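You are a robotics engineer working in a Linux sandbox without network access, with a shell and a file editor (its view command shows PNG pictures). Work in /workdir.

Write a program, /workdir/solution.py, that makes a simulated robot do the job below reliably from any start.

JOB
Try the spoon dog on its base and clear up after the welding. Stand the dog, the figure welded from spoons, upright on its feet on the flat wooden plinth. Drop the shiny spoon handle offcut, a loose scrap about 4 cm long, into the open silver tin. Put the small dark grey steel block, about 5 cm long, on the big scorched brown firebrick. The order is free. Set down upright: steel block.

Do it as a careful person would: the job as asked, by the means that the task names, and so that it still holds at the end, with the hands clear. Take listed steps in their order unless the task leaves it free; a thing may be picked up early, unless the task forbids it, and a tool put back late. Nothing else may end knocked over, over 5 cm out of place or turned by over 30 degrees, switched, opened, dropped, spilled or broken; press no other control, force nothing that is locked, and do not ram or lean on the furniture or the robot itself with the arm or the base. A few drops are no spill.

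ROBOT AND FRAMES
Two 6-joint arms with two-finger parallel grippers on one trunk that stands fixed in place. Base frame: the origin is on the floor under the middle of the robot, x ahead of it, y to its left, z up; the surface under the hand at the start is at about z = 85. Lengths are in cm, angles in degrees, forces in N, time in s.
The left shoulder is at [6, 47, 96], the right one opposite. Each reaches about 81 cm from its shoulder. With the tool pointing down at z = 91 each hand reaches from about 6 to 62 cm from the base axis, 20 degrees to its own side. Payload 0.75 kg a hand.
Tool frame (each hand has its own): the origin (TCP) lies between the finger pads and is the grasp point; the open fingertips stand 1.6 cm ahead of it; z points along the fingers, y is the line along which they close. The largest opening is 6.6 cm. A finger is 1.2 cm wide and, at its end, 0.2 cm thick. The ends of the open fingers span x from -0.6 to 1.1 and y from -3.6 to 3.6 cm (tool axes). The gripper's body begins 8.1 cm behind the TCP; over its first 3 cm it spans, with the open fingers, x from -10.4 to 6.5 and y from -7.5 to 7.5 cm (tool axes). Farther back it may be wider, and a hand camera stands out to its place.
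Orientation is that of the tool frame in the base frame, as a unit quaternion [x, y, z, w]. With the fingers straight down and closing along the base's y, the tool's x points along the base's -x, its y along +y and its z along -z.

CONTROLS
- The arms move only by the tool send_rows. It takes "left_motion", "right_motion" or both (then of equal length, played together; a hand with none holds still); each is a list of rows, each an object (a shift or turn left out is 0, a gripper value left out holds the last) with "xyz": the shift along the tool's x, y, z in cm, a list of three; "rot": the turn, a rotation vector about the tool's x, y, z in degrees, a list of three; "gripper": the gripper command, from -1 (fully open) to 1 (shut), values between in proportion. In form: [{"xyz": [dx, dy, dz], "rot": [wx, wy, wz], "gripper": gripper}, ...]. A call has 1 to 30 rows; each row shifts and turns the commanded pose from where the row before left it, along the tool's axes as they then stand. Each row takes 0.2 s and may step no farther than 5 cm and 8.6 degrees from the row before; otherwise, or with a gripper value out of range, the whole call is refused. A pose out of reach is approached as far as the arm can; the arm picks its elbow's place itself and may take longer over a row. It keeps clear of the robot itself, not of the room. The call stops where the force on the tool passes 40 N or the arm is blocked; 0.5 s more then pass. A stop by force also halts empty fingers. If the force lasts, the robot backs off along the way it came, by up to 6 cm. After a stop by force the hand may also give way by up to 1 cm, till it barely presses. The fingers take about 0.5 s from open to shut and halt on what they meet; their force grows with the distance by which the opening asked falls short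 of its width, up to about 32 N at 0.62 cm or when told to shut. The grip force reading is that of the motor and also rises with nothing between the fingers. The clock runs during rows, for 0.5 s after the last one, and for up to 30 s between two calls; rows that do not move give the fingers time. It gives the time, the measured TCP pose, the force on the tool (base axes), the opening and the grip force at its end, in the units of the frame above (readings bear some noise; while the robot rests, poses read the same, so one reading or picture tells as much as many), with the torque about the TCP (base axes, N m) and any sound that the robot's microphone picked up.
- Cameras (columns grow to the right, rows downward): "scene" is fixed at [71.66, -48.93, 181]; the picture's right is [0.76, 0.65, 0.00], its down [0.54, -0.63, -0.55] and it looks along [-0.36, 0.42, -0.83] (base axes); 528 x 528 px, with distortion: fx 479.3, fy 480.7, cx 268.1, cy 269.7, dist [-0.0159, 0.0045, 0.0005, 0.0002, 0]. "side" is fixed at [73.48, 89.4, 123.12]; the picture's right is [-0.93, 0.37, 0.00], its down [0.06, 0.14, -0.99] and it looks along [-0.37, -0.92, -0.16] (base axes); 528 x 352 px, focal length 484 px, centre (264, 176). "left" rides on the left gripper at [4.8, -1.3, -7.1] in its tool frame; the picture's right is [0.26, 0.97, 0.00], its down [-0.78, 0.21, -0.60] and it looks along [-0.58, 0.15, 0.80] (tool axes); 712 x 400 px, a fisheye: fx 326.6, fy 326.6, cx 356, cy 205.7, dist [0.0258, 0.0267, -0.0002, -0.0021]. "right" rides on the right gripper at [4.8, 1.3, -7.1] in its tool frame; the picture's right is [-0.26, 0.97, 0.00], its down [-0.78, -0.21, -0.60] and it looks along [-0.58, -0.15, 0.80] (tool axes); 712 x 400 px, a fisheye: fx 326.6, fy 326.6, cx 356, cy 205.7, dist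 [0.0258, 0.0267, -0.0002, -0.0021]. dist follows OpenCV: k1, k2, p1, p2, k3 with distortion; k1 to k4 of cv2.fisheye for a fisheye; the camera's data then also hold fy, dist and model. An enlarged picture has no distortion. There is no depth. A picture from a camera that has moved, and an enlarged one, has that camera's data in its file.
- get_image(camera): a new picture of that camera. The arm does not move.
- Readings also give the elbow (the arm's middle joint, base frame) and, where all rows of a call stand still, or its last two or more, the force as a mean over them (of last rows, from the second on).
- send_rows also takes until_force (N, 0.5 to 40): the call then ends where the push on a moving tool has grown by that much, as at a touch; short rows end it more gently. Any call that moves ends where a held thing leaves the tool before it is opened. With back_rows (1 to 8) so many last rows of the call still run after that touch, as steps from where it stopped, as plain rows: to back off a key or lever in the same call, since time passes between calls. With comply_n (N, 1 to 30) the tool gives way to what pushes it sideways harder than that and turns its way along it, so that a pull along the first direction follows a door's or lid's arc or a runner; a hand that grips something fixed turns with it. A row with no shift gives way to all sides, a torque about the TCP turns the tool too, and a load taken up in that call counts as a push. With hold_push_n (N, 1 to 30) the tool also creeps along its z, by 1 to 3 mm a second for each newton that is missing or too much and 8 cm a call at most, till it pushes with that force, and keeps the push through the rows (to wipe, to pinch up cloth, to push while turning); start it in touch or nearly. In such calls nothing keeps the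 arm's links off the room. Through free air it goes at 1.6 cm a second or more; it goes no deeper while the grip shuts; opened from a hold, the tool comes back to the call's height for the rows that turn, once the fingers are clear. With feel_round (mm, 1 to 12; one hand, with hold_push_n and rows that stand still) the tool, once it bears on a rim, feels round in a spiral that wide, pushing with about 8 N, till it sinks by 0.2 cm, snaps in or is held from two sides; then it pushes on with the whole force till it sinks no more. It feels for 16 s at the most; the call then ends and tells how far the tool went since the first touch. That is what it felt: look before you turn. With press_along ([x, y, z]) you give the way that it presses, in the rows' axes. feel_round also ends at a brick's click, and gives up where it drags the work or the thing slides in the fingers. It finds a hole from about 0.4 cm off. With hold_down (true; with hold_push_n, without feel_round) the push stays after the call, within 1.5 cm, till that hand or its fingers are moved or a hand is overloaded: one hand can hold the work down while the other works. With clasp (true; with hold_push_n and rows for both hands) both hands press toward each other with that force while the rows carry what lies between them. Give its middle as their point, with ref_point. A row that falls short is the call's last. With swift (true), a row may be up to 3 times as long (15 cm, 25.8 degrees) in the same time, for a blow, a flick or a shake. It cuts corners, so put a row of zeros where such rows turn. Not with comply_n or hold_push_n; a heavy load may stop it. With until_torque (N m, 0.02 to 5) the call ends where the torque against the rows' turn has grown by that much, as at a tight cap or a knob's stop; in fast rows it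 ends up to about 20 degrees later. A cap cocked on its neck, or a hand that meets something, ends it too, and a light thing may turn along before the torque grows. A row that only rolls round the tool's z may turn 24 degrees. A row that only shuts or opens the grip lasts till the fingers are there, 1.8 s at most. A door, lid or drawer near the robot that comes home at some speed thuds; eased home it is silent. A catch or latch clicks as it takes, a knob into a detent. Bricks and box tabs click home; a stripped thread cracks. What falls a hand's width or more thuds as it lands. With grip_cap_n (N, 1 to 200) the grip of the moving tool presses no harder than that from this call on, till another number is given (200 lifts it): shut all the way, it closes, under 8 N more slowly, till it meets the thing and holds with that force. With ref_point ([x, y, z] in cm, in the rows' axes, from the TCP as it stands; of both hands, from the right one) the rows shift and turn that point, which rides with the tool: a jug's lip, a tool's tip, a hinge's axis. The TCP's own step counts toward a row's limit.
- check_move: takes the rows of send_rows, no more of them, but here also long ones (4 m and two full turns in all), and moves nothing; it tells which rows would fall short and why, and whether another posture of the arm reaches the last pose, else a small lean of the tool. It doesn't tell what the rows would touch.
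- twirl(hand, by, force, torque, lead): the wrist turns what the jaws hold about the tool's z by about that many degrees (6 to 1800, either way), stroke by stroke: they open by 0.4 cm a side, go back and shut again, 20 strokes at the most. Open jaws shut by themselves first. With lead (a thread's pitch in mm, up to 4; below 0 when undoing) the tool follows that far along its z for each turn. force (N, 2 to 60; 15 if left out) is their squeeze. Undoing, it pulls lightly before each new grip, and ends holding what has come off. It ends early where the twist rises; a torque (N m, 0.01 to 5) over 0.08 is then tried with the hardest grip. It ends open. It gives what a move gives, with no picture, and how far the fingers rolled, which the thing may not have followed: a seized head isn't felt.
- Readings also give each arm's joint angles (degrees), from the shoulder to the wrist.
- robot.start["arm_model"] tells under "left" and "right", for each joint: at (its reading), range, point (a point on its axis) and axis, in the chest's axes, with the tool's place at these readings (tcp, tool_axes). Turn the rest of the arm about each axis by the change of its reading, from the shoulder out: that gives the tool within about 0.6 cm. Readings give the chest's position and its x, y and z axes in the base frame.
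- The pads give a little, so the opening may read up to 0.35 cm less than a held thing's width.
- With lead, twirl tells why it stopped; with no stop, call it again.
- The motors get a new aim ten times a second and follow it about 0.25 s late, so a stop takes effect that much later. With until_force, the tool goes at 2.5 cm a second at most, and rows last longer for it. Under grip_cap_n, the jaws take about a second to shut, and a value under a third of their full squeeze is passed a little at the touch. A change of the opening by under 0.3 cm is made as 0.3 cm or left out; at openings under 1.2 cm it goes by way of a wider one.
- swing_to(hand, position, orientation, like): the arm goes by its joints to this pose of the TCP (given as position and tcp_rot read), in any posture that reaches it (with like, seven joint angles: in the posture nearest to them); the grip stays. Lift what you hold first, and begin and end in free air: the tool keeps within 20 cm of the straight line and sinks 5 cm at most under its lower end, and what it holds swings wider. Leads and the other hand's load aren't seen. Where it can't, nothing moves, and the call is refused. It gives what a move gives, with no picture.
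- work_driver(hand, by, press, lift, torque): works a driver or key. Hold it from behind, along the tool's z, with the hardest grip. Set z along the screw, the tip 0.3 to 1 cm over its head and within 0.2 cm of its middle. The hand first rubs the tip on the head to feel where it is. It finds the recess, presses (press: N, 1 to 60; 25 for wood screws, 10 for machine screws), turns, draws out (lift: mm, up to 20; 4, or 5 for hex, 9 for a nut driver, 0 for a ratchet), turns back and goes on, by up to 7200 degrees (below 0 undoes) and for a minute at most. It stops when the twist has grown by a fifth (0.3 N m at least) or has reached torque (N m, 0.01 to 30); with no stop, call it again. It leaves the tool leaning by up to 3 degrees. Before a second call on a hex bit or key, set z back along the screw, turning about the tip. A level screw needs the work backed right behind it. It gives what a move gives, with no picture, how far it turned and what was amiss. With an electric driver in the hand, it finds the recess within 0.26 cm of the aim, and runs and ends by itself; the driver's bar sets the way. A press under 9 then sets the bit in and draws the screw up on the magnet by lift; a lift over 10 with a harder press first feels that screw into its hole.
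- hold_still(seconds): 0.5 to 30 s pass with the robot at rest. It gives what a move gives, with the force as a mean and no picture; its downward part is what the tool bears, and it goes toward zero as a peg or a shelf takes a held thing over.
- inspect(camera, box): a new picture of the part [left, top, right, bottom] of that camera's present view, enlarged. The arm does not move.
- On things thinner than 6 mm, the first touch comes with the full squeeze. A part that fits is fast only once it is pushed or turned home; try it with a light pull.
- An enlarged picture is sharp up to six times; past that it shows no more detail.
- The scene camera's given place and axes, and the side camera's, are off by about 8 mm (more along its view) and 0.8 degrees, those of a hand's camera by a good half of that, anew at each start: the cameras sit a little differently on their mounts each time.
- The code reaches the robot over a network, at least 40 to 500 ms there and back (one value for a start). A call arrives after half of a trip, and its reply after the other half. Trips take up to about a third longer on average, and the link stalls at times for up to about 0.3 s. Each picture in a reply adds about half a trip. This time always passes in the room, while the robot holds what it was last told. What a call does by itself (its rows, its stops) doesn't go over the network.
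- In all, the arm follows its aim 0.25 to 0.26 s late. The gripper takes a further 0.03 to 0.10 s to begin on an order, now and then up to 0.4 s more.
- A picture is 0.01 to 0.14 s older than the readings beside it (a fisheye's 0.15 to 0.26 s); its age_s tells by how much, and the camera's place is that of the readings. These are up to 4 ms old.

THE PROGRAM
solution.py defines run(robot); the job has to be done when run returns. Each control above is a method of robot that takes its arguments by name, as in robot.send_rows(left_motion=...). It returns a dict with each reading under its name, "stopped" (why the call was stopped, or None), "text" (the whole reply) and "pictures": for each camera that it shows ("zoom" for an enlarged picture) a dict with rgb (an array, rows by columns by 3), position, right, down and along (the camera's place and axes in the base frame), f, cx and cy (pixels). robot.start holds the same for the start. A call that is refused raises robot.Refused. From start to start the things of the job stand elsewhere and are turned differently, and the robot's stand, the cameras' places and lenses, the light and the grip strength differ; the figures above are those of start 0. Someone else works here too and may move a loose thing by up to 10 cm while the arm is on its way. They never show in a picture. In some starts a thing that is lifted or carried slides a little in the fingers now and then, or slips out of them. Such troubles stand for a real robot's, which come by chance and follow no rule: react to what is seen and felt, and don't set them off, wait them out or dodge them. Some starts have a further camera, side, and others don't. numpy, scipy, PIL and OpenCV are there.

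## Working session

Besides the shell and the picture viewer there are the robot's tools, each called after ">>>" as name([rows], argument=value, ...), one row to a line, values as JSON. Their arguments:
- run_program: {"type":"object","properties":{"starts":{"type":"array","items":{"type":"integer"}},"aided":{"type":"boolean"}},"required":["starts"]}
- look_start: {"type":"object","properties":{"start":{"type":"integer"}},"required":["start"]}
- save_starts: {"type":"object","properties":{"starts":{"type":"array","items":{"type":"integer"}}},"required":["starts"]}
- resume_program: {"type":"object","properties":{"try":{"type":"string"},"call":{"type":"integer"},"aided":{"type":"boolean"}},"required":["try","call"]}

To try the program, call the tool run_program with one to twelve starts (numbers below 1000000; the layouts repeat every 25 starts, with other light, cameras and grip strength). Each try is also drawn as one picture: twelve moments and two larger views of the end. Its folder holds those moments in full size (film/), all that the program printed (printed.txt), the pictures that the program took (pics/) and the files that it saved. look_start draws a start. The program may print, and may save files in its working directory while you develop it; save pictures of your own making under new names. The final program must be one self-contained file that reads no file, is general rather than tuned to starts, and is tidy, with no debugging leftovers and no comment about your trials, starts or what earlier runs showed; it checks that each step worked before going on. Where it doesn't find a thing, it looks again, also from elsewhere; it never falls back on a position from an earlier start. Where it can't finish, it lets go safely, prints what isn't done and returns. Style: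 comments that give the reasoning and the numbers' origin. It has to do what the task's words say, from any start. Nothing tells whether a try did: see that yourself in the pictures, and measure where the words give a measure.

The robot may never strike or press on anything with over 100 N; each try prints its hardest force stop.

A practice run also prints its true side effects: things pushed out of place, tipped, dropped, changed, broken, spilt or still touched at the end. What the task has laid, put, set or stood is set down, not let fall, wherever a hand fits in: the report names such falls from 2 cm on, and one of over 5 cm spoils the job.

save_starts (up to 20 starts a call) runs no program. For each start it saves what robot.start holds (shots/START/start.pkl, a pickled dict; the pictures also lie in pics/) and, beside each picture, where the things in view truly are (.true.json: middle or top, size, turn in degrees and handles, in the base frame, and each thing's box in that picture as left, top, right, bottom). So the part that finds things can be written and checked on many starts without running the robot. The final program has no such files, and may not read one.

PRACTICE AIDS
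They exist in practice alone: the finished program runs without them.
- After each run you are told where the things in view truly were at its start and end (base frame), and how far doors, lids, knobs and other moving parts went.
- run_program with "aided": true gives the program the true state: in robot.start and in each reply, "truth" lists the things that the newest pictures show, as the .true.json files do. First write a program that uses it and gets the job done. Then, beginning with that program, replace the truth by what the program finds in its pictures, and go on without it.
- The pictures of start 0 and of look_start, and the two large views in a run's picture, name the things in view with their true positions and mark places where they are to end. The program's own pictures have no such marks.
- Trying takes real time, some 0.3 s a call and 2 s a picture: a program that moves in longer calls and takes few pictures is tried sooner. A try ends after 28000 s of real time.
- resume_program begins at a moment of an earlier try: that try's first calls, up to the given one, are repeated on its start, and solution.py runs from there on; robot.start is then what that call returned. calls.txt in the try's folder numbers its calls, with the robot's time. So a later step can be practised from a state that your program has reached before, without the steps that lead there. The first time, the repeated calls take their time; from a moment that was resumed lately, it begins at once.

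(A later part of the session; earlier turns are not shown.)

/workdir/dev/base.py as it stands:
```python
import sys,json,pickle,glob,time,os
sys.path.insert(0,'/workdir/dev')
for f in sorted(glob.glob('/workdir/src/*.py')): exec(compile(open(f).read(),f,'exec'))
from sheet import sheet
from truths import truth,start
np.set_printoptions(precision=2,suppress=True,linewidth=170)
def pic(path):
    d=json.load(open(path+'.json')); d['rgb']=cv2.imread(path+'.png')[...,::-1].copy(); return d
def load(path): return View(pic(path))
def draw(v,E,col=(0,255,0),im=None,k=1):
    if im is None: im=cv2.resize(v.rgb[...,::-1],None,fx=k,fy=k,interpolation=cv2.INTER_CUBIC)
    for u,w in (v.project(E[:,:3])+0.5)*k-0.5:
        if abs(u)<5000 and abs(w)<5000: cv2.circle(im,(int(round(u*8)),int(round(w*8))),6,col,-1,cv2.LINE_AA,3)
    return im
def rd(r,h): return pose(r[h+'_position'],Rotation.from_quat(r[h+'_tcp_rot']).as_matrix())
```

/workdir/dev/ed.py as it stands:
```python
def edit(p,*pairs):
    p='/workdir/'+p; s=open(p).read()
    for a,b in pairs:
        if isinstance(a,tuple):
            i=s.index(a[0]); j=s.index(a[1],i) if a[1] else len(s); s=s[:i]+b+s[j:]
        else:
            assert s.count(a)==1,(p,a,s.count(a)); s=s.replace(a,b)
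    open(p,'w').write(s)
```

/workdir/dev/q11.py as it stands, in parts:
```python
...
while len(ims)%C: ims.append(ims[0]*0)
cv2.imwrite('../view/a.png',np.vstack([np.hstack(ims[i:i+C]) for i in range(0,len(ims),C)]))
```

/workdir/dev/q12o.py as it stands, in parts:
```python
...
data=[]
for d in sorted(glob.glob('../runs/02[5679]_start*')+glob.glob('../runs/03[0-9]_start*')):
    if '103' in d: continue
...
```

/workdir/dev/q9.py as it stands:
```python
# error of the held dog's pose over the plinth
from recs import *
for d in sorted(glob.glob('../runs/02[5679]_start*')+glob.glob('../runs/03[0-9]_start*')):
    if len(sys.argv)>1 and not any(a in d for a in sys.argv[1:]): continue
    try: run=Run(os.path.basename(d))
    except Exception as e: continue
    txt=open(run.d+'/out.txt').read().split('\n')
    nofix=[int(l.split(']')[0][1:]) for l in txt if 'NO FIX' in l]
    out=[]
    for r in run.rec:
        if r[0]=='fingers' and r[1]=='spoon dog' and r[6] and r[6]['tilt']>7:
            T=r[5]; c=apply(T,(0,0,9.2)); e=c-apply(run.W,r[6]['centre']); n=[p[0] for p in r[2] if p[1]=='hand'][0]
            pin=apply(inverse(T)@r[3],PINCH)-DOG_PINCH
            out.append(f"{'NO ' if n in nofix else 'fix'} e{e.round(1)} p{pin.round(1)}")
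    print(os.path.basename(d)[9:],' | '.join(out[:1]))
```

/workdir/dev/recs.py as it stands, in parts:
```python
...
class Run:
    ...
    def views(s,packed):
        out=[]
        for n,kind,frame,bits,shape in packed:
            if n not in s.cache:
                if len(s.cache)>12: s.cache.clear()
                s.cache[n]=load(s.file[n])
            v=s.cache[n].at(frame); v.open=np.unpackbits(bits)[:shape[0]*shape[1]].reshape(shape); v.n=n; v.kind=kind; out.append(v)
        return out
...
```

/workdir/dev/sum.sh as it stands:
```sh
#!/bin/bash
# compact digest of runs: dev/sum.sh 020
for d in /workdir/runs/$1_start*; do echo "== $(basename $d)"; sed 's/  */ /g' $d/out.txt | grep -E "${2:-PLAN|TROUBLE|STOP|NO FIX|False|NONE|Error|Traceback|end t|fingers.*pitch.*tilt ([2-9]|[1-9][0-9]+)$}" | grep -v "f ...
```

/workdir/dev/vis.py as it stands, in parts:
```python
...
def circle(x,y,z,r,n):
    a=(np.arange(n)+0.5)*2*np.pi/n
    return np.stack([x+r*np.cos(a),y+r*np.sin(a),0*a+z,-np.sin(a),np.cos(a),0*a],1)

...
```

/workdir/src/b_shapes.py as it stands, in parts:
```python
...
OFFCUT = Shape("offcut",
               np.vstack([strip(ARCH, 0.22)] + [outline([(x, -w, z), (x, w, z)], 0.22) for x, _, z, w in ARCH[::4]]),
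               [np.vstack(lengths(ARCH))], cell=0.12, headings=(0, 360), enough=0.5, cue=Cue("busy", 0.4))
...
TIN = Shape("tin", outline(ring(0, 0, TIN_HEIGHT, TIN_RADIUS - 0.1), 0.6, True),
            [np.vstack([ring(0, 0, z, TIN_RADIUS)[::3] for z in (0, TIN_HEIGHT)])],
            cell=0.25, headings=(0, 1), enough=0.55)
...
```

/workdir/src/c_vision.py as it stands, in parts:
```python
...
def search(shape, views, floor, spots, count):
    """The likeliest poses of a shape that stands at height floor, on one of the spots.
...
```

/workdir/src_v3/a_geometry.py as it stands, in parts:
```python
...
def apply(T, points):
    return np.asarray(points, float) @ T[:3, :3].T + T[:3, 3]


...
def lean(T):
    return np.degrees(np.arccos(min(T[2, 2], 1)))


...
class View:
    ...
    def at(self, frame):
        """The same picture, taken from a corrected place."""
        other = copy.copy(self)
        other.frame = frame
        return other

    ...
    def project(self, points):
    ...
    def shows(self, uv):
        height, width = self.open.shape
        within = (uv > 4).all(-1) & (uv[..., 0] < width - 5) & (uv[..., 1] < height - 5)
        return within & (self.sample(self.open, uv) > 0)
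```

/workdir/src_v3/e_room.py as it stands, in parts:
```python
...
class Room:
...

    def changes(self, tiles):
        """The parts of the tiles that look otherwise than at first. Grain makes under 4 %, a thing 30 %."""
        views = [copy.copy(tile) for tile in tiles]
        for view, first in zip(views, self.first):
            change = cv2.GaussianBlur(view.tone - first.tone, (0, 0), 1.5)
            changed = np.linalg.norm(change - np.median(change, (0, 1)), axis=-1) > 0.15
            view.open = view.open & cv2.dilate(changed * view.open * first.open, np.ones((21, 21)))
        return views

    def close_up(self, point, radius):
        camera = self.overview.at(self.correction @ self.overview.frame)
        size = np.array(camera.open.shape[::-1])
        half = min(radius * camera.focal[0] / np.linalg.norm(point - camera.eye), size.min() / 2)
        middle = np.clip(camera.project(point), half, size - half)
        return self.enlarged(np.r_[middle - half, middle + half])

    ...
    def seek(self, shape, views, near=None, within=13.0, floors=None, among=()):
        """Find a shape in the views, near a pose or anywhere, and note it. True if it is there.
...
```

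>>> run_program(starts=[210,211,215,217,218,219,221,222], aided=true)

```text
start 210: the program ran to its end; ended at 270 s after 99 calls; force stops 0; side effects: none; picture: runs/031_start210/film.png
truly, at the start (base frame, cm): spoon dog middle [43.6, 17.8, 96.2], turned -152.0 degrees; wooden plinth middle [38.5, -7.3, 88.2], turned -177.0 degrees; spoon handle offcut middle [30.4, 39.5, 87.5], turned -112.0 degrees; quench tin middle [74.1, 16.9, 90.7], turned 49.0 degrees; steel block middle [25.1, 24.5, 88.2], turned 163.0 degrees; scorched firebrick middle [41.9, 36.8, 88.5], turned -90.0 degrees; lamp arm middle [51.0, -50.4, 120.1], turned to 0.0 degrees (shut 0.0, open 35.0); earth clamp lever middle [26.3, 50.0, 89.8], turned to -1.0 degrees (shut 0.0, open 22.0); earth clamp middle [26.3, 49.6, 86.2], turned -90.0 degrees; bent spoon leg middle [37.6, 59.5, 91.1], turned -110.0 degrees; lamp button middle [48.6, -51.2, 86.6], slid to -0.0 (shut 0.0, open 0.4); welding plate middle [38.8, 14.7, 86.0], turned -90.0 degrees; pliers middle [49.8, 56.1, 85.8], turned 90.0 degrees; bent spoon leg middle [32.9, 66.7, 91.1], turned -80.0 degrees; broken firebrick middle [59.9, 51.0, 86.5], turned -90.0 degrees
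truly, at the end (base frame, cm): spoon dog middle [39.3, -7.2, 98.7], turned -175.0 degrees; wooden plinth middle [38.5, -7.3, 88.2], turned -177.0 degrees; spoon handle offcut middle [73.4, 16.7, 85.9], turned 149.0 degrees; quench tin middle [74.1, 16.9, 90.7], turned 49.0 degrees; steel block middle [43.7, 37.5, 91.1], turned -166.0 degrees; scorched firebrick middle [41.9, 36.8, 88.5], turned -90.0 degrees; earth clamp lever middle [26.3, 50.0, 89.8], turned to -1.0 degrees (shut 0.0, open 22.0); earth clamp middle [26.3, 49.6, 86.2], turned -90.0 degrees; lamp arm middle [51.0, -50.4, 120.1], turned to 0.0 degrees (shut 0.0, open 35.0); bent spoon leg middle [37.6, 59.5, 91.1], turned -110.0 degrees; bent spoon leg middle [32.9, 66.7, 91.1], turned -80.0 degrees; lamp button middle [48.6, -51.2, 86.6], slid to -0.0 (shut 0.0, open 0.4); pliers middle [49.8, 56.1, 85.8], turned 90.0 degrees; teaspoon middle [31.5, 81.0, 85.4], turned -90.0 degrees
truly, parts that move: lamp arm turns from 0 (shut) to 35 (open) degrees: 0 at the start, 0 to 0 on the way, 0 at the end; earth clamp lever turns from 0 (shut) to 22 (open) degrees: -1 at the start, -1.1 to -1 on the way, -1 at the end; lamp button slides from 0 (shut) to 4 (open) mm: -0 at the start, -0 to -0 on the way, -0 at the end; lamp head turns from 0 (shut) to 60 (open) degrees: 0 at the start, 0 to 0 on the way, 0 at the end; top bench drawer slides from 0 (shut) to 380 (open) mm: 0 at the start, 0 to 0 on the way, 0 at the end; tape hook slides from 0 (shut) to 70 (open) mm: -0 at the start, -0 to -0 on the way, -0 at the end
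spoon dog to the plinth: done
steel block to the firebrick: done
offcut to the tin: done

start 211: the program ran to its end; ended at 254 s after 98 calls; force stops 0; side effects: none; picture: runs/031_start211/film.png
truly, at the start (base frame, cm): spoon dog middle [43.6, 17.8, 96.2], turned -152.0 degrees; wooden plinth middle [37.9, -2.4, 88.2], turned 3.0 degrees; spoon handle offcut middle [30.4, 39.5, 87.5], turned -112.0 degrees; quench tin middle [75.3, 24.2, 90.7], turned 86.0 degrees; steel block middle [27.4, 18.6, 88.2], turned 9.0 degrees; scorched firebrick middle [41.9, 36.8, 88.5], turned -90.0 degrees; lamp arm middle [51.0, -50.4, 120.1], turned to 0.0 degrees (shut 0.0, open 35.0); lamp button middle [48.6, -51.2, 86.6], slid to -0.0 (shut 0.0, open 0.4); earth clamp lever middle [26.3, 50.0, 89.8], turned to -1.0 degrees (shut 0.0, open 22.0); earth clamp middle [26.3, 49.6, 86.2], turned -90.0 degrees; bent spoon leg middle [37.6, 59.5, 91.1], turned -110.0 degrees; welding plate middle [38.8, 14.7, 86.0], turned -90.0 degrees
truly, at the end (base frame, cm): spoon dog middle [38.6, -2.4, 98.7], turned -177.0 degrees; wooden plinth middle [37.9, -2.4, 88.2], turned 3.0 degrees; spoon handle offcut middle [75.4, 21.7, 85.9], turned -24.0 degrees; quench tin middle [75.3, 24.2, 90.7], turned 86.0 degrees; steel block middle [43.9, 37.4, 91.1], turned 44.0 degrees; scorched firebrick middle [41.9, 36.8, 88.5], turned -90.0 degrees; earth clamp lever middle [26.3, 50.0, 89.8], turned to -1.0 degrees (shut 0.0, open 22.0); lamp arm middle [51.0, -50.4, 120.1], turned to 0.0 degrees (shut 0.0, open 35.0); earth clamp middle [26.3, 49.6, 86.2], turned -90.0 degrees; bent spoon leg middle [37.6, 59.5, 91.1], turned -110.0 degrees; bent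 spoon leg middle [32.9, 66.7, 91.1], turned -80.0 degrees; lamp button middle [48.6, -51.2, 86.6], slid to -0.0 (shut 0.0, open 0.4); pliers middle [49.8, 56.1, 85.8], turned 90.0 degrees; broken firebrick middle [59.9, 51.0, 86.5], turned -90.0 degrees; welding plate middle [38.8, 14.7, 86.0], turned -90.0 degrees
truly, parts that move: lamp arm turns from 0 (shut) to 35 (open) degrees: 0 at the start, 0 to 0 on the way, 0 at the end; lamp button slides from 0 (shut) to 4 (open) mm: -0 at the start, -0 to -0 on the way, -0 at the end; earth clamp lever turns from 0 (shut) to 22 (open) degrees: -1 at the start, -1 to -1 on the way, -1 at the end; lamp head turns from 0 (shut) to 60 (open) degrees: 0 at the start, 0 to 0 on the way, 0 at the end; top bench drawer slides from 0 (shut) to 380 (open) mm: 0 at the start, 0 to 0 on the way, 0 at the end; tape hook slides from 0 (shut) to 70 (open) mm: -0 at the start, -0 to -0 on the way, -0 at the end
spoon dog to the plinth: done
steel block to the firebrick: done
offcut to the tin: done

start 215: the program ran to its end; ended at 240 s after 89 calls; force stops 0; side effects: none; picture: runs/031_start215/film.png
truly, at the start (base frame, cm): spoon dog middle [43.6, 7.8, 96.2], turned -152.0 degrees; wooden plinth middle [35.7, -16.0, 88.2], turned -165.0 degrees; spoon handle offcut middle [30.4, 29.5, 87.5], turned -112.0 degrees; quench tin middle [65.3, 8.4, 90.7], turned 113.0 degrees; steel block middle [25.6, 10.2, 88.2], turned 31.0 degrees; scorched firebrick middle [41.9, 26.8, 88.5], turned -90.0 degrees; lamp arm middle [51.0, -60.4, 120.1], turned to 0.0 degrees (shut 0.0, open 35.0); earth clamp lever middle [26.3, 40.0, 89.8], turned to -1.0 degrees (shut 0.0, open 22.0); earth clamp middle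 [26.3, 39.6, 86.2], turned -90.0 degrees; welding plate middle [38.8, 4.7, 86.0], turned -90.0 degrees; lamp button middle [48.6, -61.2, 86.6], slid to -0.0 (shut 0.0, open 0.4); bent spoon leg middle [37.6, 49.5, 91.1], turned -110.0 degrees; bent spoon leg middle [32.9, 56.7, 91.1], turned -80.0 degrees; pliers middle [49.8, 46.1, 85.8], turned 90.0 degrees
truly, at the end (base frame, cm): spoon dog middle [36.6, -15.9, 98.7], turned -165.0 degrees; wooden plinth middle [35.7, -16.0, 88.2], turned -165.0 degrees; spoon handle offcut middle [64.0, 6.7, 85.9], turned -65.0 degrees; quench tin middle [65.3, 8.4, 90.7], turned 113.0 degrees; steel block middle [43.8, 27.5, 91.1], turned 61.0 degrees; scorched firebrick middle [41.9, 26.8, 88.5], turned -90.0 degrees; earth clamp lever middle [26.3, 40.0, 89.8], turned to -1.0 degrees (shut 0.0, open 22.0); bent spoon leg middle [32.9, 56.7, 91.1], turned -80.0 degrees; bent spoon leg middle [37.6, 49.5, 91.1], turned -110.0 degrees; earth clamp middle [26.3, 39.6, 86.2], turned -90.0 degrees; lamp arm middle [51.0, -60.4, 120.1], turned to 0.0 degrees (shut 0.0, open 35.0); lamp button middle [48.6, -61.2, 86.6], slid to -0.0 (shut 0.0, open 0.4)
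truly, parts that move: lamp arm turns from 0 (shut) to 35 (open) degrees: 0 at the start, 0 to 0 on the way, 0 at the end; earth clamp lever turns from 0 (shut) to 22 (open) degrees: -1 at the start, -1 to -1 on the way, -1 at the end; lamp button slides from 0 (shut) to 4 (open) mm: -0 at the start, -0 to -0 on the way, -0 at the end; lamp head turns from 0 (shut) to 60 (open) degrees: 0 at the start, 0 to 0 on the way, 0 at the end; top bench drawer slides from 0 (shut) to 380 (open) mm: 0 at the start, 0 to 0 on the way, 0 at the end; tape hook slides from 0 (shut) to 70 (open) mm: -0 at the start, -0 to -0 on the way, -0 at the end
spoon dog to the plinth: done
steel block to the firebrick: done
offcut to the tin: done

start 217: the program ran to its end; ended at 262 s after 103 calls; force stops 0; side effects: none; picture: runs/031_start217/film.png
truly, at the start (base frame, cm): spoon dog middle [48.6, -17.2, 96.2], turned -152.0 degrees; wooden plinth middle [44.1, -40.0, 88.2], turned 7.0 degrees; spoon handle offcut middle [35.4, 4.5, 87.5], turned -112.0 degrees; quench tin middle [72.0, -27.9, 90.7], turned 87.0 degrees; steel block middle [29.8, -6.6, 88.2], turned 152.0 degrees; scorched firebrick middle [46.9, 1.8, 88.5], turned -90.0 degrees; teaspoon middle [36.5, 46.0, 85.4], turned -90.0 degrees; bent spoon leg middle [37.9, 31.7, 91.1], turned -80.0 degrees; spoon handle middle [39.1, 57.5, 85.4], turned to 0.0 degrees (shut 0.0, open 90.0); welding plate middle [43.8, -20.3, 86.0], turned -90.0 degrees; teaspoon middle [44.9, 43.5, 85.4], turned -93.0 degrees; spoon handle middle [44.2, 56.5, 85.4], turned to 0.0 degrees (shut 0.0, open 90.0); teaspoon middle [49.6, 43.0, 85.4], turned -86.0 degrees; spoon handle middle [49.8, 56.5, 85.4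], turned to 0.0 degrees (shut 0.0, open 90.0); bent spoon leg middle [42.6, 24.5, 91.1], turned -110.0 degrees; tablespoon middle [39.0, 68.4, 85.5], turned -89.0 degrees
truly, at the end (base frame, cm): spoon dog middle [44.7, -39.6, 98.7], turned -174.0 degrees; wooden plinth middle [44.1, -40.0, 88.2], turned 7.0 degrees; spoon handle offcut middle [71.8, -25.8, 85.9], turned 113.0 degrees; quench tin middle [72.1, -27.9, 90.7], turned 87.0 degrees; steel block middle [49.0, 2.7, 91.1], turned 164.0 degrees; scorched firebrick middle [46.9, 1.8, 88.5], turned -90.0 degrees; teaspoon middle [36.5, 46.0, 85.4], turned -90.0 degrees; spoon handle middle [39.1, 57.5, 85.4], turned to 0.0 degrees (shut 0.0, open 90.0); bent spoon leg middle [37.9, 31.7, 91.1], turned -80.0 degrees; teaspoon middle [44.9, 43.5, 85.4], turned -93.0 degrees; spoon handle middle [44.2, 56.5, 85.4], turned to 0.0 degrees (shut 0.0, open 90.0); tablespoon middle [39.0, 68.4, 85.5], turned -89.0 degrees; teaspoon middle [49.6, 43.0, 85.4], turned -86.0 degrees; bent spoon leg middle [42.6, 24.5, 91.1], turned -110.0 degrees; spoon handle middle [49.8, 56.5, 85.4], turned to 0.0 degrees (shut 0.0, open 90.0); tablespoon middle [44.6, 67.4, 85.5], turned -92.0 degrees
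truly, parts that move: spoon handle turns from 0 (shut) to 90 (open) degrees: 0 at the start, 0 to 0 on the way, 0 at the end; spoon handle turns from 0 (shut) to 90 (open) degrees: 0 at the start, 0 to 0 on the way, 0 at the end; spoon handle turns from 0 (shut) to 90 (open) degrees: 0 at the start, 0 to 0 on the way, 0 at the end; earth clamp lever turns from 0 (shut) to 22 (open) degrees: -1 at the start, -1.1 to -1 on the way, -1 at the end; lamp head turns from 0 (shut) to 60 (open) degrees: 0 at the start, 0 to 0 on the way, 0 at the end; spoon handle turns from 0 (shut) to 90 (open) degrees: 0 at the start, 0 to 0 on the way, 0 at the end
the steel block is not where it was
spoon dog to the plinth: done
steel block to the firebrick: done
offcut to the tin: done

start 218: the program ran to its end; ended at 243 s after 100 calls; force stops 0; side effects: none; picture: runs/031_start218/film.png
truly, at the start (base frame, cm): spoon dog middle [43.6, 12.8, 96.2], turned -152.0 degrees; wooden plinth middle [35.5, -8.8, 88.2], turned -172.0 degrees; spoon handle offcut middle [30.4, 34.5, 87.5], turned -112.0 degrees; quench tin middle [66.5, 8.5, 90.7], turned 170.0 degrees; steel block middle [25.7, 14.1, 88.2], turned -101.0 degrees; scorched firebrick middle [41.9, 31.8, 88.5], turned -90.0 degrees; lamp arm middle [51.0, -55.4, 120.1], turned to 0.0 degrees (shut 0.0, open 35.0); earth clamp lever middle [26.3, 45.0, 89.8], turned to -1.0 degrees (shut 0.0, open 22.0); earth clamp middle [26.3, 44.6, 86.2], turned -90.0 degrees; lamp head middle [23.8, -41.7, 149.3], turned to 0.0 degrees (shut 0.0, open 60.0); bent spoon leg middle [37.6, 54.5, 91.1], turned -110.0 degrees; lamp button middle [48.6, -56.2, 86.6], slid to -0.0 (shut 0.0, open 0.4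); welding plate middle [38.8, 9.7, 86.0], turned -90.0 degrees; bent spoon leg middle [32.9, 61.7, 91.1], turned -80.0 degrees; pliers middle [49.8, 51.1, 85.8], turned 90.0 degrees
truly, at the end (base frame, cm): spoon dog middle [36.3, -8.5, 98.7], turned -169.0 degrees; wooden plinth middle [35.5, -8.8, 88.2], turned -172.0 degrees; spoon handle offcut middle [68.6, 9.1, 85.9], turned -52.0 degrees; quench tin middle [66.5, 8.5, 90.7], turned 170.0 degrees; steel block middle [41.9, 25.6, 91.1], turned -71.0 degrees; scorched firebrick middle [39.8, 24.9, 88.5], turned -84.0 degrees; earth clamp lever middle [26.3, 45.0, 89.8], turned to -1.0 degrees (shut 0.0, open 22.0); lamp arm middle [51.0, -55.4, 120.1], turned to 0.0 degrees (shut 0.0, open 35.0); earth clamp middle [26.3, 44.6, 86.2], turned -90.0 degrees; bent spoon leg middle [37.6, 54.5, 91.1], turned -110.0 degrees; bent spoon leg middle [32.9, 61.7, 91.1], turned -80.0 degrees; lamp head middle [23.8, -41.7, 149.3], turned to 0.0 degrees (shut 0.0, open 60.0); lamp button middle [48.6, -56.2, 86.6], slid to -0.0 (shut 0.0, open 0.4); pliers middle [49.8, 51.1, 85.8], turned 90.0 degrees
truly, parts that move: lamp arm turns from 0 (shut) to 35 (open) degrees: 0 at the start, 0 to 0 on the way, 0 at the end; earth clamp lever turns from 0 (shut) to 22 (open) degrees: -1 at the start, -1 to -1 on the way, -1 at the end; lamp head turns from 0 (shut) to 60 (open) degrees: 0 at the start, 0 to 0 on the way, 0 at the end; lamp button slides from 0 (shut) to 4 (open) mm: -0 at the start, -0 to -0 on the way, -0 at the end; top bench drawer slides from 0 (shut) to 380 (open) mm: 0 at the start, 0 to 0 on the way, 0 at the end
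the firebrick is not where it was
spoon dog to the plinth: done
steel block to the firebrick: done
offcut to the tin: done

start 219: the program ran to its end; ended at 252 s after 100 calls; force stops 0; side effects: none; picture: runs/031_start219/film.png
truly, at the start (base frame, cm): spoon dog middle [43.6, -12.2, 96.2], turned -152.0 degrees; wooden plinth middle [34.4, -31.5, 88.2], turned -175.0 degrees; spoon handle offcut middle [30.4, 9.5, 87.5], turned -112.0 degrees; quench tin middle [72.9, -20.3, 90.7], turned -173.0 degrees; steel block middle [26.8, -11.7, 88.2], turned 175.0 degrees; scorched firebrick middle [41.9, 6.8, 88.5], turned -90.0 degrees; bent spoon leg middle [32.9, 36.7, 91.1], turned -80.0 degrees; teaspoon middle [31.5, 51.0, 85.4], turned -90.0 degrees; teaspoon middle [39.9, 48.5, 85.4], turned -93.0 degrees; welding plate middle [38.8, -15.3, 86.0], turned -90.0 degrees; bent spoon leg middle [37.6, 29.5, 91.1], turned -110.0 degrees; teaspoon middle [44.6, 48.0, 85.4], turned -86.0 degrees; spoon handle middle [34.1, 62.5, 85.4], turned to 0.0 degrees (shut 0.0, open 90.0); spoon handle middle [39.2, 61.5, 85.4], turned to 0.0 degrees (shut 0.0, open 90.0); spoon handle middle [44.8, 61.5, 85.4], turned to 0.0 degrees (shut 0.0, open 90.0); earth clamp lever middle [26.3, 20.0, 89.8], turned to -1.0 degrees (shut 0.0, open 22.0)
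truly, at the end (base frame, cm): spoon dog middle [35.1, -31.3, 98.7], turned -176.0 degrees; wooden plinth middle [34.4, -31.5, 88.2], turned -175.0 degrees; spoon handle offcut middle [73.4, -22.2, 85.9], turned -79.0 degrees; quench tin middle [72.9, -20.3, 90.7], turned -173.0 degrees; steel block middle [43.9, 7.3, 91.1], turned 180.0 degrees; scorched firebrick middle [41.9, 6.8, 88.5], turned -90.0 degrees; bent spoon leg middle [32.9, 36.7, 91.1], turned -80.0 degrees; teaspoon middle [31.5, 51.0, 85.4], turned -90.0 degrees; teaspoon middle [39.9, 48.5, 85.4], turned -93.0 degrees; spoon handle middle [34.1, 62.5, 85.4], turned to 0.0 degrees (shut 0.0, open 90.0); bent spoon leg middle [37.6, 29.5, 91.1], turned -110.0 degrees; spoon handle middle [39.2, 61.5, 85.4], turned to 0.0 degrees (shut 0.0, open 90.0); teaspoon middle [44.6, 48.0, 85.4], turned -86.0 degrees; earth clamp lever middle [26.3, 20.0, 89.8], turned to -1.0 degrees (shut 0.0, open 22.0); spoon handle middle [44.8, 61.5, 85.4], turned to 0.0 degrees (shut 0.0, open 90.0); earth clamp middle [26.3, 19.6, 86.2], turned -90.0 degrees
truly, parts that move: spoon handle turns from 0 (shut) to 90 (open) degrees: 0 at the start, 0 to 0 on the way, 0 at the end; spoon handle turns from 0 (shut) to 90 (open) degrees: 0 at the start, 0 to 0 on the way, 0 at the end; spoon handle turns from 0 (shut) to 90 (open) degrees: 0 at the start, 0 to 0 on the way, 0 at the end; earth clamp lever turns from 0 (shut) to 22 (open) degrees: -1 at the start, -1 to -1 on the way, -1 at the end; lamp arm turns from 0 (shut) to 35 (open) degrees: 0 at the start, 0 to 0 on the way, 0 at the end; spoon handle turns from 0 (shut) to 90 (open) degrees: 0 at the start, 0 to 0 on the way, 0 at the end; lamp head turns from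 0 (shut) to 60 (open) degrees: 0 at the start, 0 to 0 on the way, 0 at the end; top bench drawer slides from 0 (shut) to 380 (open) mm: 0 at the start, 0 to 0 on the way, 0 at the end
spoon dog to the plinth: done
steel block to the firebrick: done
offcut to the tin: done

start 221: the program ran to its end; ended at 281 s after 98 calls; force stops 0; side effects: none; picture: runs/031_start221/film.png
truly, at the start (base frame, cm): spoon dog middle [43.6, -12.2, 96.2], turned -152.0 degrees; wooden plinth middle [39.7, -32.3, 88.2], turned 172.0 degrees; spoon handle offcut middle [30.4, 9.5, 87.5], turned -112.0 degrees; quench tin middle [73.0, -19.1, 90.7], turned -56.0 degrees; steel block middle [27.5, -6.8, 88.2], turned 17.0 degrees; scorched firebrick middle [41.9, 6.8, 88.5], turned -90.0 degrees; bent spoon leg middle [32.9, 36.7, 91.1], turned -80.0 degrees; welding plate middle [38.7, -15.3, 86.0], turned -90.0 degrees; teaspoon middle [31.5, 51.0, 85.4], turned -90.0 degrees; teaspoon middle [39.9, 48.5, 85.4], turned -93.0 degrees; bent spoon leg middle [37.6, 29.5, 91.1], turned -110.0 degrees; teaspoon middle [44.7, 48.0, 85.4], turned -86.0 degrees; spoon handle middle [34.2, 62.5, 85.4], turned to 0.0 degrees (shut 0.0, open 90.0); spoon handle middle [39.2, 61.5, 85.4], turned to 0.0 degrees (shut 0.0, open 90.0); spoon handle middle [44.8, 61.5, 85.4], turned to 0.0 degrees (shut 0.0, open 90.0); earth clamp lever middle [26.3, 20.0, 89.8], turned to -1.0 degrees (shut 0.0, open 22.0)
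truly, at the end (base frame, cm): spoon dog middle [40.5, -32.3, 98.7], turned 173.0 degrees; wooden plinth middle [39.7, -32.3, 88.2], turned 172.0 degrees; spoon handle offcut middle [69.8, -20.2, 85.9], turned 119.0 degrees; quench tin middle [73.0, -19.1, 90.7], turned -56.0 degrees; steel block middle [43.9, 7.6, 91.1], turned 0.0 degrees; scorched firebrick middle [41.9, 6.8, 88.5], turned -90.0 degrees; bent spoon leg middle [32.9, 36.7, 91.1], turned -80.0 degrees; teaspoon middle [31.5, 51.0, 85.4], turned -90.0 degrees; teaspoon middle [39.9, 48.5, 85.4], turned -93.0 degrees; bent spoon leg middle [37.6, 29.5, 91.1], turned -110.0 degrees; spoon handle middle [34.2, 62.5, 85.4], turned to 0.0 degrees (shut 0.0, open 90.0); earth clamp lever middle [26.3, 20.0, 89.8], turned to -1.0 degrees (shut 0.0, open 22.0); teaspoon middle [44.7, 48.0, 85.4], turned -86.0 degrees; earth clamp middle [26.3, 19.5, 86.2], turned -90.0 degrees; lamp head middle [23.8, -66.7, 149.3], turned to 0.0 degrees (shut 0.0, open 60.0); lamp arm middle [51.0, -80.4, 120.1], turned to 0.0 degrees (shut 0.0, open 35.0)
truly, parts that move: spoon handle turns from 0 (shut) to 90 (open) degrees: 0 at the start, 0 to 0 on the way, 0 at the end; spoon handle turns from 0 (shut) to 90 (open) degrees: 0 at the start, 0 to 0 on the way, 0 at the end; spoon handle turns from 0 (shut) to 90 (open) degrees: 0 at the start, 0 to 0 on the way, 0 at the end; earth clamp lever turns from 0 (shut) to 22 (open) degrees: -1 at the start, -1.1 to -1 on the way, -1 at the end; lamp head turns from 0 (shut) to 60 (open) degrees: 0 at the start, 0 to 0 on the way, 0 at the end; lamp arm turns from 0 (shut) to 35 (open) degrees: 0 at the start, 0 to 0 on the way, 0 at the end; top bench drawer slides from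 0 (shut) to 380 (open) mm: 0 at the start, 0 to 0 on the way, 0 at the end; spoon handle turns from 0 (shut) to 90 (open) degrees: 0 at the start, 0 to 0 on the way, 0 at the end
spoon dog to the plinth: done
steel block to the firebrick: done
offcut to the tin: done

start 222: the program ran to its end; ended at 221 s after 92 calls; force stops 0; side effects: none; picture: runs/031_start222/film.png
truly, at the start (base frame, cm): spoon dog middle [43.6, 17.8, 96.2], turned -152.0 degrees; wooden plinth middle [35.8, -4.7, 88.2], turned -171.0 degrees; spoon handle offcut middle [30.4, 39.5, 87.5], turned -112.0 degrees; quench tin middle [74.3, 22.3, 90.7], turned 10.0 degrees; steel block middle [25.2, 30.7, 88.2], turned 27.0 degrees; scorched firebrick middle [41.9, 36.8, 88.5], turned -90.0 degrees; lamp arm middle [51.0, -50.4, 120.1], turned to 0.0 degrees (shut 0.0, open 35.0); earth clamp lever middle [26.3, 50.0, 89.8], turned to -1.0 degrees (shut 0.0, open 22.0); earth clamp middle [26.3, 49.6, 86.2], turned -90.0 degrees; lamp button middle [48.6, -51.2, 86.6], slid to -0.0 (shut 0.0, open 0.4); bent spoon leg middle [37.6, 59.5, 91.1], turned -110.0 degrees; lamp head middle [23.8, -36.7, 149.3], turned to 0.0 degrees (shut 0.0, open 60.0); bent spoon leg middle [32.9, 66.7, 91.1], turned -80.0 degrees; welding plate middle [38.8, 14.7, 86.0], turned -90.0 degrees; pliers middle [49.8, 56.1, 85.8], turned 90.0 degrees
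truly, at the end (base frame, cm): spoon dog middle [36.8, -4.5, 98.7], turned -171.0 degrees; wooden plinth middle [35.8, -4.7, 88.2], turned -171.0 degrees; spoon handle offcut middle [74.0, 19.8, 85.9], turned 128.0 degrees; quench tin middle [74.3, 22.3, 90.7], turned 10.0 degrees; steel block middle [43.9, 37.4, 91.1], turned 59.0 degrees; scorched firebrick middle [41.9, 36.8, 88.5], turned -90.0 degrees; earth clamp lever middle [26.3, 50.0, 89.8], turned to -1.0 degrees (shut 0.0, open 22.0); earth clamp middle [26.3, 49.6, 86.2], turned -90.0 degrees; lamp arm middle [51.0, -50.4, 120.1], turned to 0.0 degrees (shut 0.0, open 35.0); bent spoon leg middle [37.6, 59.5, 91.1], turned -110.0 degrees; bent spoon leg middle [32.9, 66.7, 91.1], turned -80.0 degrees; lamp head middle [23.8, -36.7, 149.3], turned to 0.0 degrees (shut 0.0, open 60.0); lamp button middle [48.6, -51.2, 86.6], slid to -0.0 (shut 0.0, open 0.4); pliers middle [49.8, 56.1, 85.8], turned 90.0 degrees; broken firebrick middle [59.9, 51.0, 86.5], turned -90.0 degrees
truly, parts that move: lamp arm turns from 0 (shut) to 35 (open) degrees: 0 at the start, 0 to 0 on the way, 0 at the end; earth clamp lever turns from 0 (shut) to 22 (open) degrees: -1 at the start, -1 to -1 on the way, -1 at the end; lamp button slides from 0 (shut) to 4 (open) mm: -0 at the start, -0 to -0 on the way, -0 at the end; lamp head turns from 0 (shut) to 60 (open) degrees: 0 at the start, 0 to 0 on the way, 0 at the end; top bench drawer slides from 0 (shut) to 380 (open) mm: 0 at the start, 0 to 0 on the way, 0 at the end; tape hook slides from 0 (shut) to 70 (open) mm: -0 at the start, -0 to -0 on the way, -0 at the end
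spoon dog to the plinth: done
steel block to the firebrick: done
offcut to the tin: done
```

```bash
cd /workdir && rm -rf src_v3 && cp -r src src_v3 && dev/sum.sh 031 "PLAN|TROUBLE|STOP|by dog|NONE|Error|Traceback|SOUND" 110 12; cd dev; python3 q9.py 031 | sed 's/  */ /g; s/\[ /[/g' | paste - - | cut -c1-200
```

```text
== 031_start210
[13] PLAN spoon dog left dir-50 camhead dip4 cost 4.3 last [37.53 -7.83 99.39]
[44] PLAN offcut left az180 roll0 tilt-15 cost 7.5 last [ 73.13 16.92 100.56]
[66] SOUND ['heard: thud'] []
[70] PLAN steel block left az-0 roll0 tilt-0 cost 1.8 last [43.62 37.01 92.19]
== 031_start211
[13] PLAN spoon dog left dir-80 camhead dip1 cost 3.4 last [34.72 -0.98 99.34]
[18] by dog [-1.14 0.32 -0.71]
[21] by dog [0.04 0.04 0.06]
[24] by dog [0.14 0.01 0.07]
[41] PLAN offcut left az-0 roll9 tilt15 cost 6.6 last [ 71.75 24.89 100.56]
[59] in fingers 0.34 NONE | true [ 72.95 24.65 100.5 ] yaw 55 tilt 74
[60] SOUND ['heard: thud'] []
[64] PLAN steel block left az-0 roll0 tilt-0 cost 1.8 last [41.17 38.48 92.17]
== 031_start215
[12] PLAN spoon dog left dir-60 camhead dip3 cost 2.3 last [ 33.93 -15.64 99.37]
[40] PLAN steel block left az180 roll0 tilt-0 cost 1.8 last [44.14 27.26 92.19]
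[63] PLAN offcut left az-0 roll-9 tilt-0 cost 6.2 last [ 64.48 9.18 100.56]
[79] SOUND ['heard: thud'] []
== 031_start217
[13] PLAN spoon dog right dir-70 camtail dip2 cost 1.2 last [ 45.08 -40.02 99.27]
[18] by dog [ 0.16 -0.4 0.32]
[21] by dog [ 0.01 0.14 -0.02]
[25] by dog [-0.15 0.08 -0.04]
[43] PLAN steel block right az-0 roll0 tilt30 cost 3.4 last [50.31 1.35 92.28]
[47] TROUBLE the steel block is not where it was
[49] PLAN steel block right az180 roll0 tilt-30 cost 3.4 last [50.17 0.7 91.88]
[72] PLAN offcut right az-0 roll-9 tilt15 cost 8.9 last [ 72.33 -28.94 100.34]
[91] SOUND ['heard: thud'] []
== 031_start218
[13] PLAN spoon dog left dir-60 camhead dip3 cost 3.0 last [33.82 -6.31 99.38]
[43] PLAN offcut left az180 roll-9 tilt-0 cost 7.1 last [ 65.62 11.24 100.56]
[48] TROUBLE the firebrick is not where it was
[50] PLAN offcut left az-0 roll0 tilt-0 cost 4.8 last [ 65.16 10.52 100.56]
[65] in fingers 0.34 NONE | true [65.89 10.05 99.6 ] yaw 16 tilt 61
[66] SOUND ['heard: thud'] []
[70] PLAN steel block left az-0 roll0 tilt-0 cost 1.7 last [41.25 27.57 92.19]
== 031_start219
[13] PLAN offcut right az-0 roll-9 tilt15 cost 11.3 last [ 71.93 -21.94 100.56]
[38] SOUND ['heard: thud'] []
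[42] PLAN spoon dog right dir-70 camtail dip2 cost 2.1 last [ 33.91 -31.53 99.27]
[47] by dog [-0.02 0. 0.17]
[50] by dog NO DOG FIX
[53] by dog NO DOG FIX
[70] PLAN steel block left az180 roll0 tilt30 cost 2.7 last [43.57 6.54 92.28]
== 031_start221
[12] PLAN steel block left az180 roll0 tilt30 cost 2.7 last [43.65 8.93 92.28]
[35] PLAN offcut right az-0 roll-9 tilt15 cost 11.3 last [ 71.72 -18.85 100.55]
[56] SOUND ['heard: thud'] []
[60] PLAN spoon dog right dir-60 camhead dip3 cost 1.8 last [ 38.2 -30.07 99.38]
== 031_start222
[13] PLAN spoon dog left dir-50 camhead dip4 cost 4.0 last [34.08 -4.99 99.39]
[40] PLAN offcut left az-0 roll-9 tilt-0 cost 7.0 last [ 72.27 23.07 100.55]
[56] in fingers 0.28 NONE | true [73.51 22.79 99.9 ] yaw 125 tilt 59
[57] SOUND ['heard: thud'] []
[59] in fingers -0.0 NONE | true [73.06 20.08 85.9 ] yaw -51 tilt 78
[61] PLAN steel block left az180 roll0 tilt-0 cost 1.8 last [43.1 36.88 92.19]
210 NO e[0. 0. 0.1] p[-0.3 -0.1 0. ]	211 fix e[0.1 -0.2 -0.1] p[0.2 0.1 -0.2]
215 fix e[0.1 0. 0.1] p[0. -0.1 -0.1]	217 fix e[-0. -0.1 -0. ] p[0. -0.1 0. ]
218 fix e[0.3 -0.2 0.2] p[-0.2 0.2 -0.1]	219 fix e[-0. -0.1 -0.1] p[-0. 0.3 -0. ]
221 fix e[-0.1 -0.1 -0.1] p[0. 0. 0.1]	222 fix e[0.1 -0. 0.1] p[0. -0. 0.]
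```

```bash
cd /workdir && python3 - <<'EOF'
import glob,re,os
for d in sorted(glob.glob('runs/02[5-7]_start*')+glob.glob('runs/03[0-9]_start*')):
    what=None; out=[]
    for l in open(d+'/out.txt'):
        if 'PLAN' in l: what=l.split()[2]; n=0
        m=re.search(r'chg \[([^\]]*)\] \[([^\]]*)\]',l)
        if m:
            a=[float(x) for x in m[1].split()]; b=[float(x) for x in m[2].split()]; n+=1
            if n==1 and (max(map(abs,a))>0.55 or max(map(abs,b))>6): out.append(f'{what} {a} {b}')
        if 'left the tool' in l: out.append(what+' LEFT')
    if out: print(os.path.basename(d),out)
EOF
```

```text
025_start11 ['spoon [0.84, -0.4, 0.46] [-0.8, -0.8, -1.0]']
026_start112 ['offcut [-0.68, -0.06, -0.2] [1.1, -6.4, -2.1]', 'steel LEFT', 'steel LEFT']
026_start113 ['offcut [1.07, -0.03, -0.02] [-0.0, -11.1, 3.5]']
026_start116 ['spoon [-0.34, -0.64, -0.02] [-1.0, 0.5, -1.2]']
026_start119 ['offcut [0.55, 0.17, 0.64] [0.4, 5.5, -0.7]']
027_start108 ['offcut [-0.24, -0.06, 0.0] [0.2, -7.0, 0.4]']
027_start119 ['offcut [0.88, -0.02, 0.59] [-0.7, 3.5, -2.4]']
030_start209 ['offcut [0.45, -0.44, 1.34] [-0.2, 41.9, -0.1]']
030_start211 ['spoon [0.37, -0.71, 0.44] [0.4, 0.5, -0.2]', 'spoon LEFT']
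031_start221 ['offcut [0.43, 0.1, 0.54] [0.1, 6.5, -1.0]']
```

```bash
cd /workdir/dev && cat > q17.py <<'EOF'
# false alarms of a search for the offcut round the tin in the last tiles
from recs import *
for d in sorted(glob.glob('../runs/02[5679]_start*')+glob.glob('../runs/03[0-9]_start*')):
    run=Run(os.path.basename(d)); seeks=[r for r in run.rec if r[0]=='seek']
    first=[v for v in run.views(seeks[0][2]) if v.kind=='zoom']; run.cache={}
    last=[r for r in seeks if len(r[2])==len(first) and all(p[1]=='zoom' for p in r[2])][-1]
    room=run.room(last[5]); room.first=first; room.upset=OFFCUT; had=room.at.pop(OFFCUT,None)
    tiles=run.views(last[2]); t0=time.time()
    ok=room.seek(OFFCUT,tiles,room.at[TIN],18,among=room.changes(tiles))
    print(os.path.basename(d)[9:],'ALARM' if ok else '',round(float(room.debug[0][0]),2) if room.debug else '-','(out)' if had is not None else '',end='| ',flush=True)
EOF
python3 q17.py
```

```text
11  0.09 | 14  0.09 | 17  0.35 | 2  0.2 | 21  0.26 | 3  0.0 | 6 ALARM 0.42 | 9  0.35 | 104  0.26 | 105  0.35 | 110  0.05 | 112 ALARM 0.47 | 113 ALARM 0.51 | 115  0.26 | 116  0.08 | 118 ALARM 0.43 | 119  0.11 | 120  0.29 | 122  0.03 | 123 ALARM 0.41 | 101 ALARM 0.55 | 103  0.29 | 108 ALARM 0.48 | 112 ALARM 0.47 | 119  0.0 | 124 ALARM 0.44 | 0 ALARM 0.66 (out)| 1  0.35 | 13 ALARM 0.41 | 15 ALARM 0.45 | 8  0.3 | 202 ALARM 0.43 | 203  0.0 | 204 ALARM 0.4 | 206  0.19 | 209  0.29 | 210  0.14 | 211  0.0 | 214  0.13 | 210  0.13 | 211  0.0 | 215  0.32 | 217 ALARM 0.4 | 218  0.35 | 219  0.03 | 221  0.24 | 222  0.06 | 
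```

```bash
cd /workdir/dev && cat > q18.py <<'EOF'
from recs import *
ims=[];S=260
for d in sys.argv[1:]:
    run=Run(d); seeks=[r for r in run.rec if r[0]=='seek']
    first=[v for v in run.views(seeks[0][2]) if v.kind=='zoom']; run.cache={}
    last=[r for r in seeks if len(r[2])==len(first) and all(p[1]=='zoom' for p in r[2])][-1]
    room=run.room(last[5]); room.first=first; room.upset=OFFCUT; had=room.at.pop(OFFCUT,None)
    tiles=run.views(last[2]); ch=room.changes(tiles)
    room.seek(OFFCUT,tiles,room.at[TIN],18,among=ch); T=room.at[OFFCUT]; p=apply(T,OFFCUT.middle)
    print(d,(p-room.at[TIN][:3,3]).round(1),p[2].round(1),round(lean(T)))
    k=[i for i,v in enumerate(ch) if v.shows(v.project(p[None])).all()]+[i for i,v in enumerate(tiles) if v.shows(v.project(p[None])).all()]; k=k[0]
    row=[]
    for v in (first[k],tiles[k]):
        im=v.rgb[...,::-1].copy()
        if v is tiles[k]:
            cs,_=cv2.findContours(ch[k].open,cv2.RETR_LIST,cv2.CHAIN_APPROX_NONE); cv2.drawContours(im,cs,-1,(0,0,255),1)
            cv2.circle(im,tuple(v.project(p).astype(int)),32,(0,255,0),1)
        c=v.project(p); M=np.array([[1,0,S/2-c[0]],[0,1,S/2-c[1]]]); row.append(cv2.warpAffine(im,M,(S,S)))
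    ims.append(np.hstack(row))
cv2.imwrite('../view/a.png',np.vstack([np.hstack(ims[i:i+3]) for i in range(0,len(ims),3)]))
EOF
python3 q18.py 026_start113 027_start101 027_start108 026_start112 029_start15 029_start0
```

```text
026_start113 [-15.7  -7.7   0.6] 85.5 79
027_start101 [-12.9  -6.5   2.5] 87.5 78
027_start108 [-12.1   7.4   2.5] 87.5 83
026_start112 [-17.9  -4.1   2.5] 87.5 80
029_start15 [-11.7 -12.9   2.5] 87.5 79
029_start0 [-7.8  9.2  0.3] 85.3 167
```

View /workdir/view/a.png

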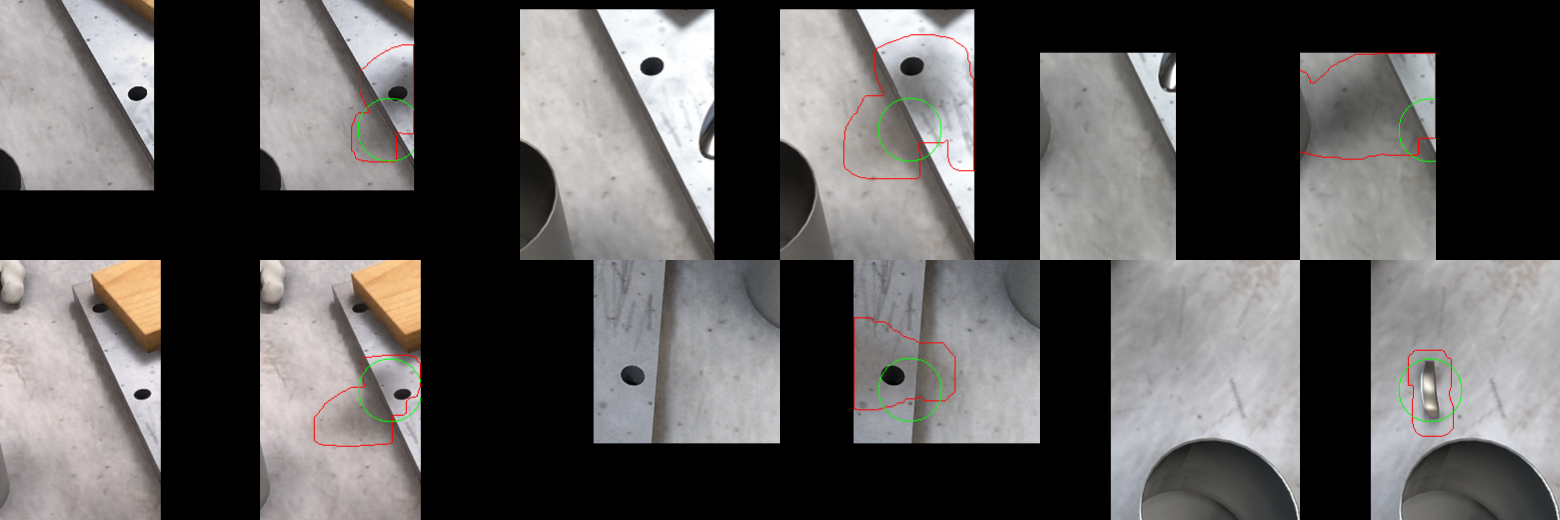

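```bash
cd /workdir && python3 - <<'EOF'
import sys; sys.path.insert(0,'dev')
from ed import edit
edit('src/e_room.py',(('    def changes(self, tiles):','    def close_up('),'''    def changes(self, tiles):
        """The parts of the tiles that look otherwise than at first. Grain makes under 4 %, a thing 30 %."""
        views = [copy.copy(tile) for tile in tiles]
        for view, first in zip(views, self.first):
            sharp, soft = (cv2.GaussianBlur(view.tone - first.tone, (0, 0), width) for width in (1.5, 6))
            changed = np.linalg.norm(sharp - soft, axis=-1) > 0.12  # light and shadows change softly
            shown = cv2.erode(view.open * first.open, np.ones((13, 13)))
            view.open = view.open & cv2.dilate(changed * shown, np.ones((21, 21)))
        return views

'''))
EOF
sed -n '/def changes/,/def close_up/p' src/e_room.py | tail -4; cd dev; python3 q17.py; echo; grep -h -B1 -A3 "TROUBLE the \(offcut\|steel block\) is not where it should" ../runs/029_start*/out.txt | grep -E "TROUBLE|seek" | cut -c1-130 | head -20
```

```text
            view.open = view.open & cv2.dilate(changed * shown, np.ones((21, 21)))
        return views

    def close_up(self, point, radius):
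11  0.09 | 14  0.08 | 17  0.39 | 2  0.0 | 21  0.0 | 3  0.0 | 6  0.11 | 9  0.18 | 104  0.18 | 105  0.16 | 110  0.04 | 112 ALARM 0.47 | 113 ALARM 0.5 | 115  0.22 | 116  0.25 | 118  0.34 | 119  0.11 | 120  0.26 | 122  0.0 | 123 ALARM 0.44 | 101 ALARM 0.51 | 103  0.29 | 108 ALARM 0.52 | 112 ALARM 0.47 | 119  0.0 | 124  0.0 | 0 ALARM 0.65 (out)| 1  0.0 | 13 ALARM 0.46 | 15 ALARM 0.46 | 8  0.12 | 202 ALARM 0.43 | 203  0.0 | 204  0.0 | 206  0.18 | 209  0.17 | 210  0.14 | 211  0.0 | 214  0.13 | 210  0.09 | 211  0.0 | 215  0.36 | 217  0.38 | 218  0.0 | 219  0.03 | 221  0.0 | 222  0.06 | 
[38] TROUBLE the steel block is not where it should be
[47]   seek offcut True 0.7 2nd 0.4 [29.58  7.82 87.  ] -115  | true [29.47  7.78 87.5 ] yaw 68 tilt 6
[97] TROUBLE the offcut is not where it should be
[106]   seek offcut True 0.58 2nd 0.46 [ 57.47 -14.35  85.9 ] 175 lean 168 | true [ 57.5  -14.47  85.5 ] yaw 3 tilt 167
[58] TROUBLE the offcut is not where it should be
[66]   seek offcut True 0.74 2nd 0.5 [59.92 27.29 85.9 ] -63 lean 166 | true [59.78 27.16 85.5 ] yaw -64 tilt 167
[115] TROUBLE the steel block is not where it should be
[124]   seek steel block True 0.77 2nd 0.4 [35.57 13.47 87.  ] 39  | true [35.38 13.59 88.2 ] yaw -141 tilt 0
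[57] TROUBLE the offcut is not where it should be
[65]   seek offcut True 0.82 2nd 0.58 [ 37.4  -10.65  87.  ] -149  | true [ 37.11 -10.55  87.5 ] yaw -152 tilt 6
[103] TROUBLE the steel block is not where it should be
[111]   seek steel block True 0.68 2nd 0.52 [28.08 -9.47 87.98] 44 lean 89 | true [27.02 -8.61 88.  ] yaw 115 tilt 90
[57] TROUBLE the steel block is not where it should be
[66]   seek steel block True 0.71 2nd 0.65 [35.91 20.07 87.  ] 141  | true [35.78 20.13 88.2 ] yaw 142 tilt 0
[106] TROUBLE the offcut is not where it should be
[115]   seek offcut True 0.78 2nd 0.5 [31.11 30.72 87.  ] 66  | true [31.11 30.59 87.5 ] yaw 66 tilt 6
[30] TROUBLE the steel block is not where it should be
[40]   seek steel block True 0.67 2nd 0.34 [28.24  5.39 87.  ] -1  | true [28.06  5.44 88.2 ] yaw 179 tilt 0
[112] TROUBLE the offcut is not where it should be
[122]   seek offcut True 0.62 2nd 0.47 [55.99 10.94 85.89] -165 lean 167 | true [55.31 10.76 85.5 ] yaw -169 tilt 167
```

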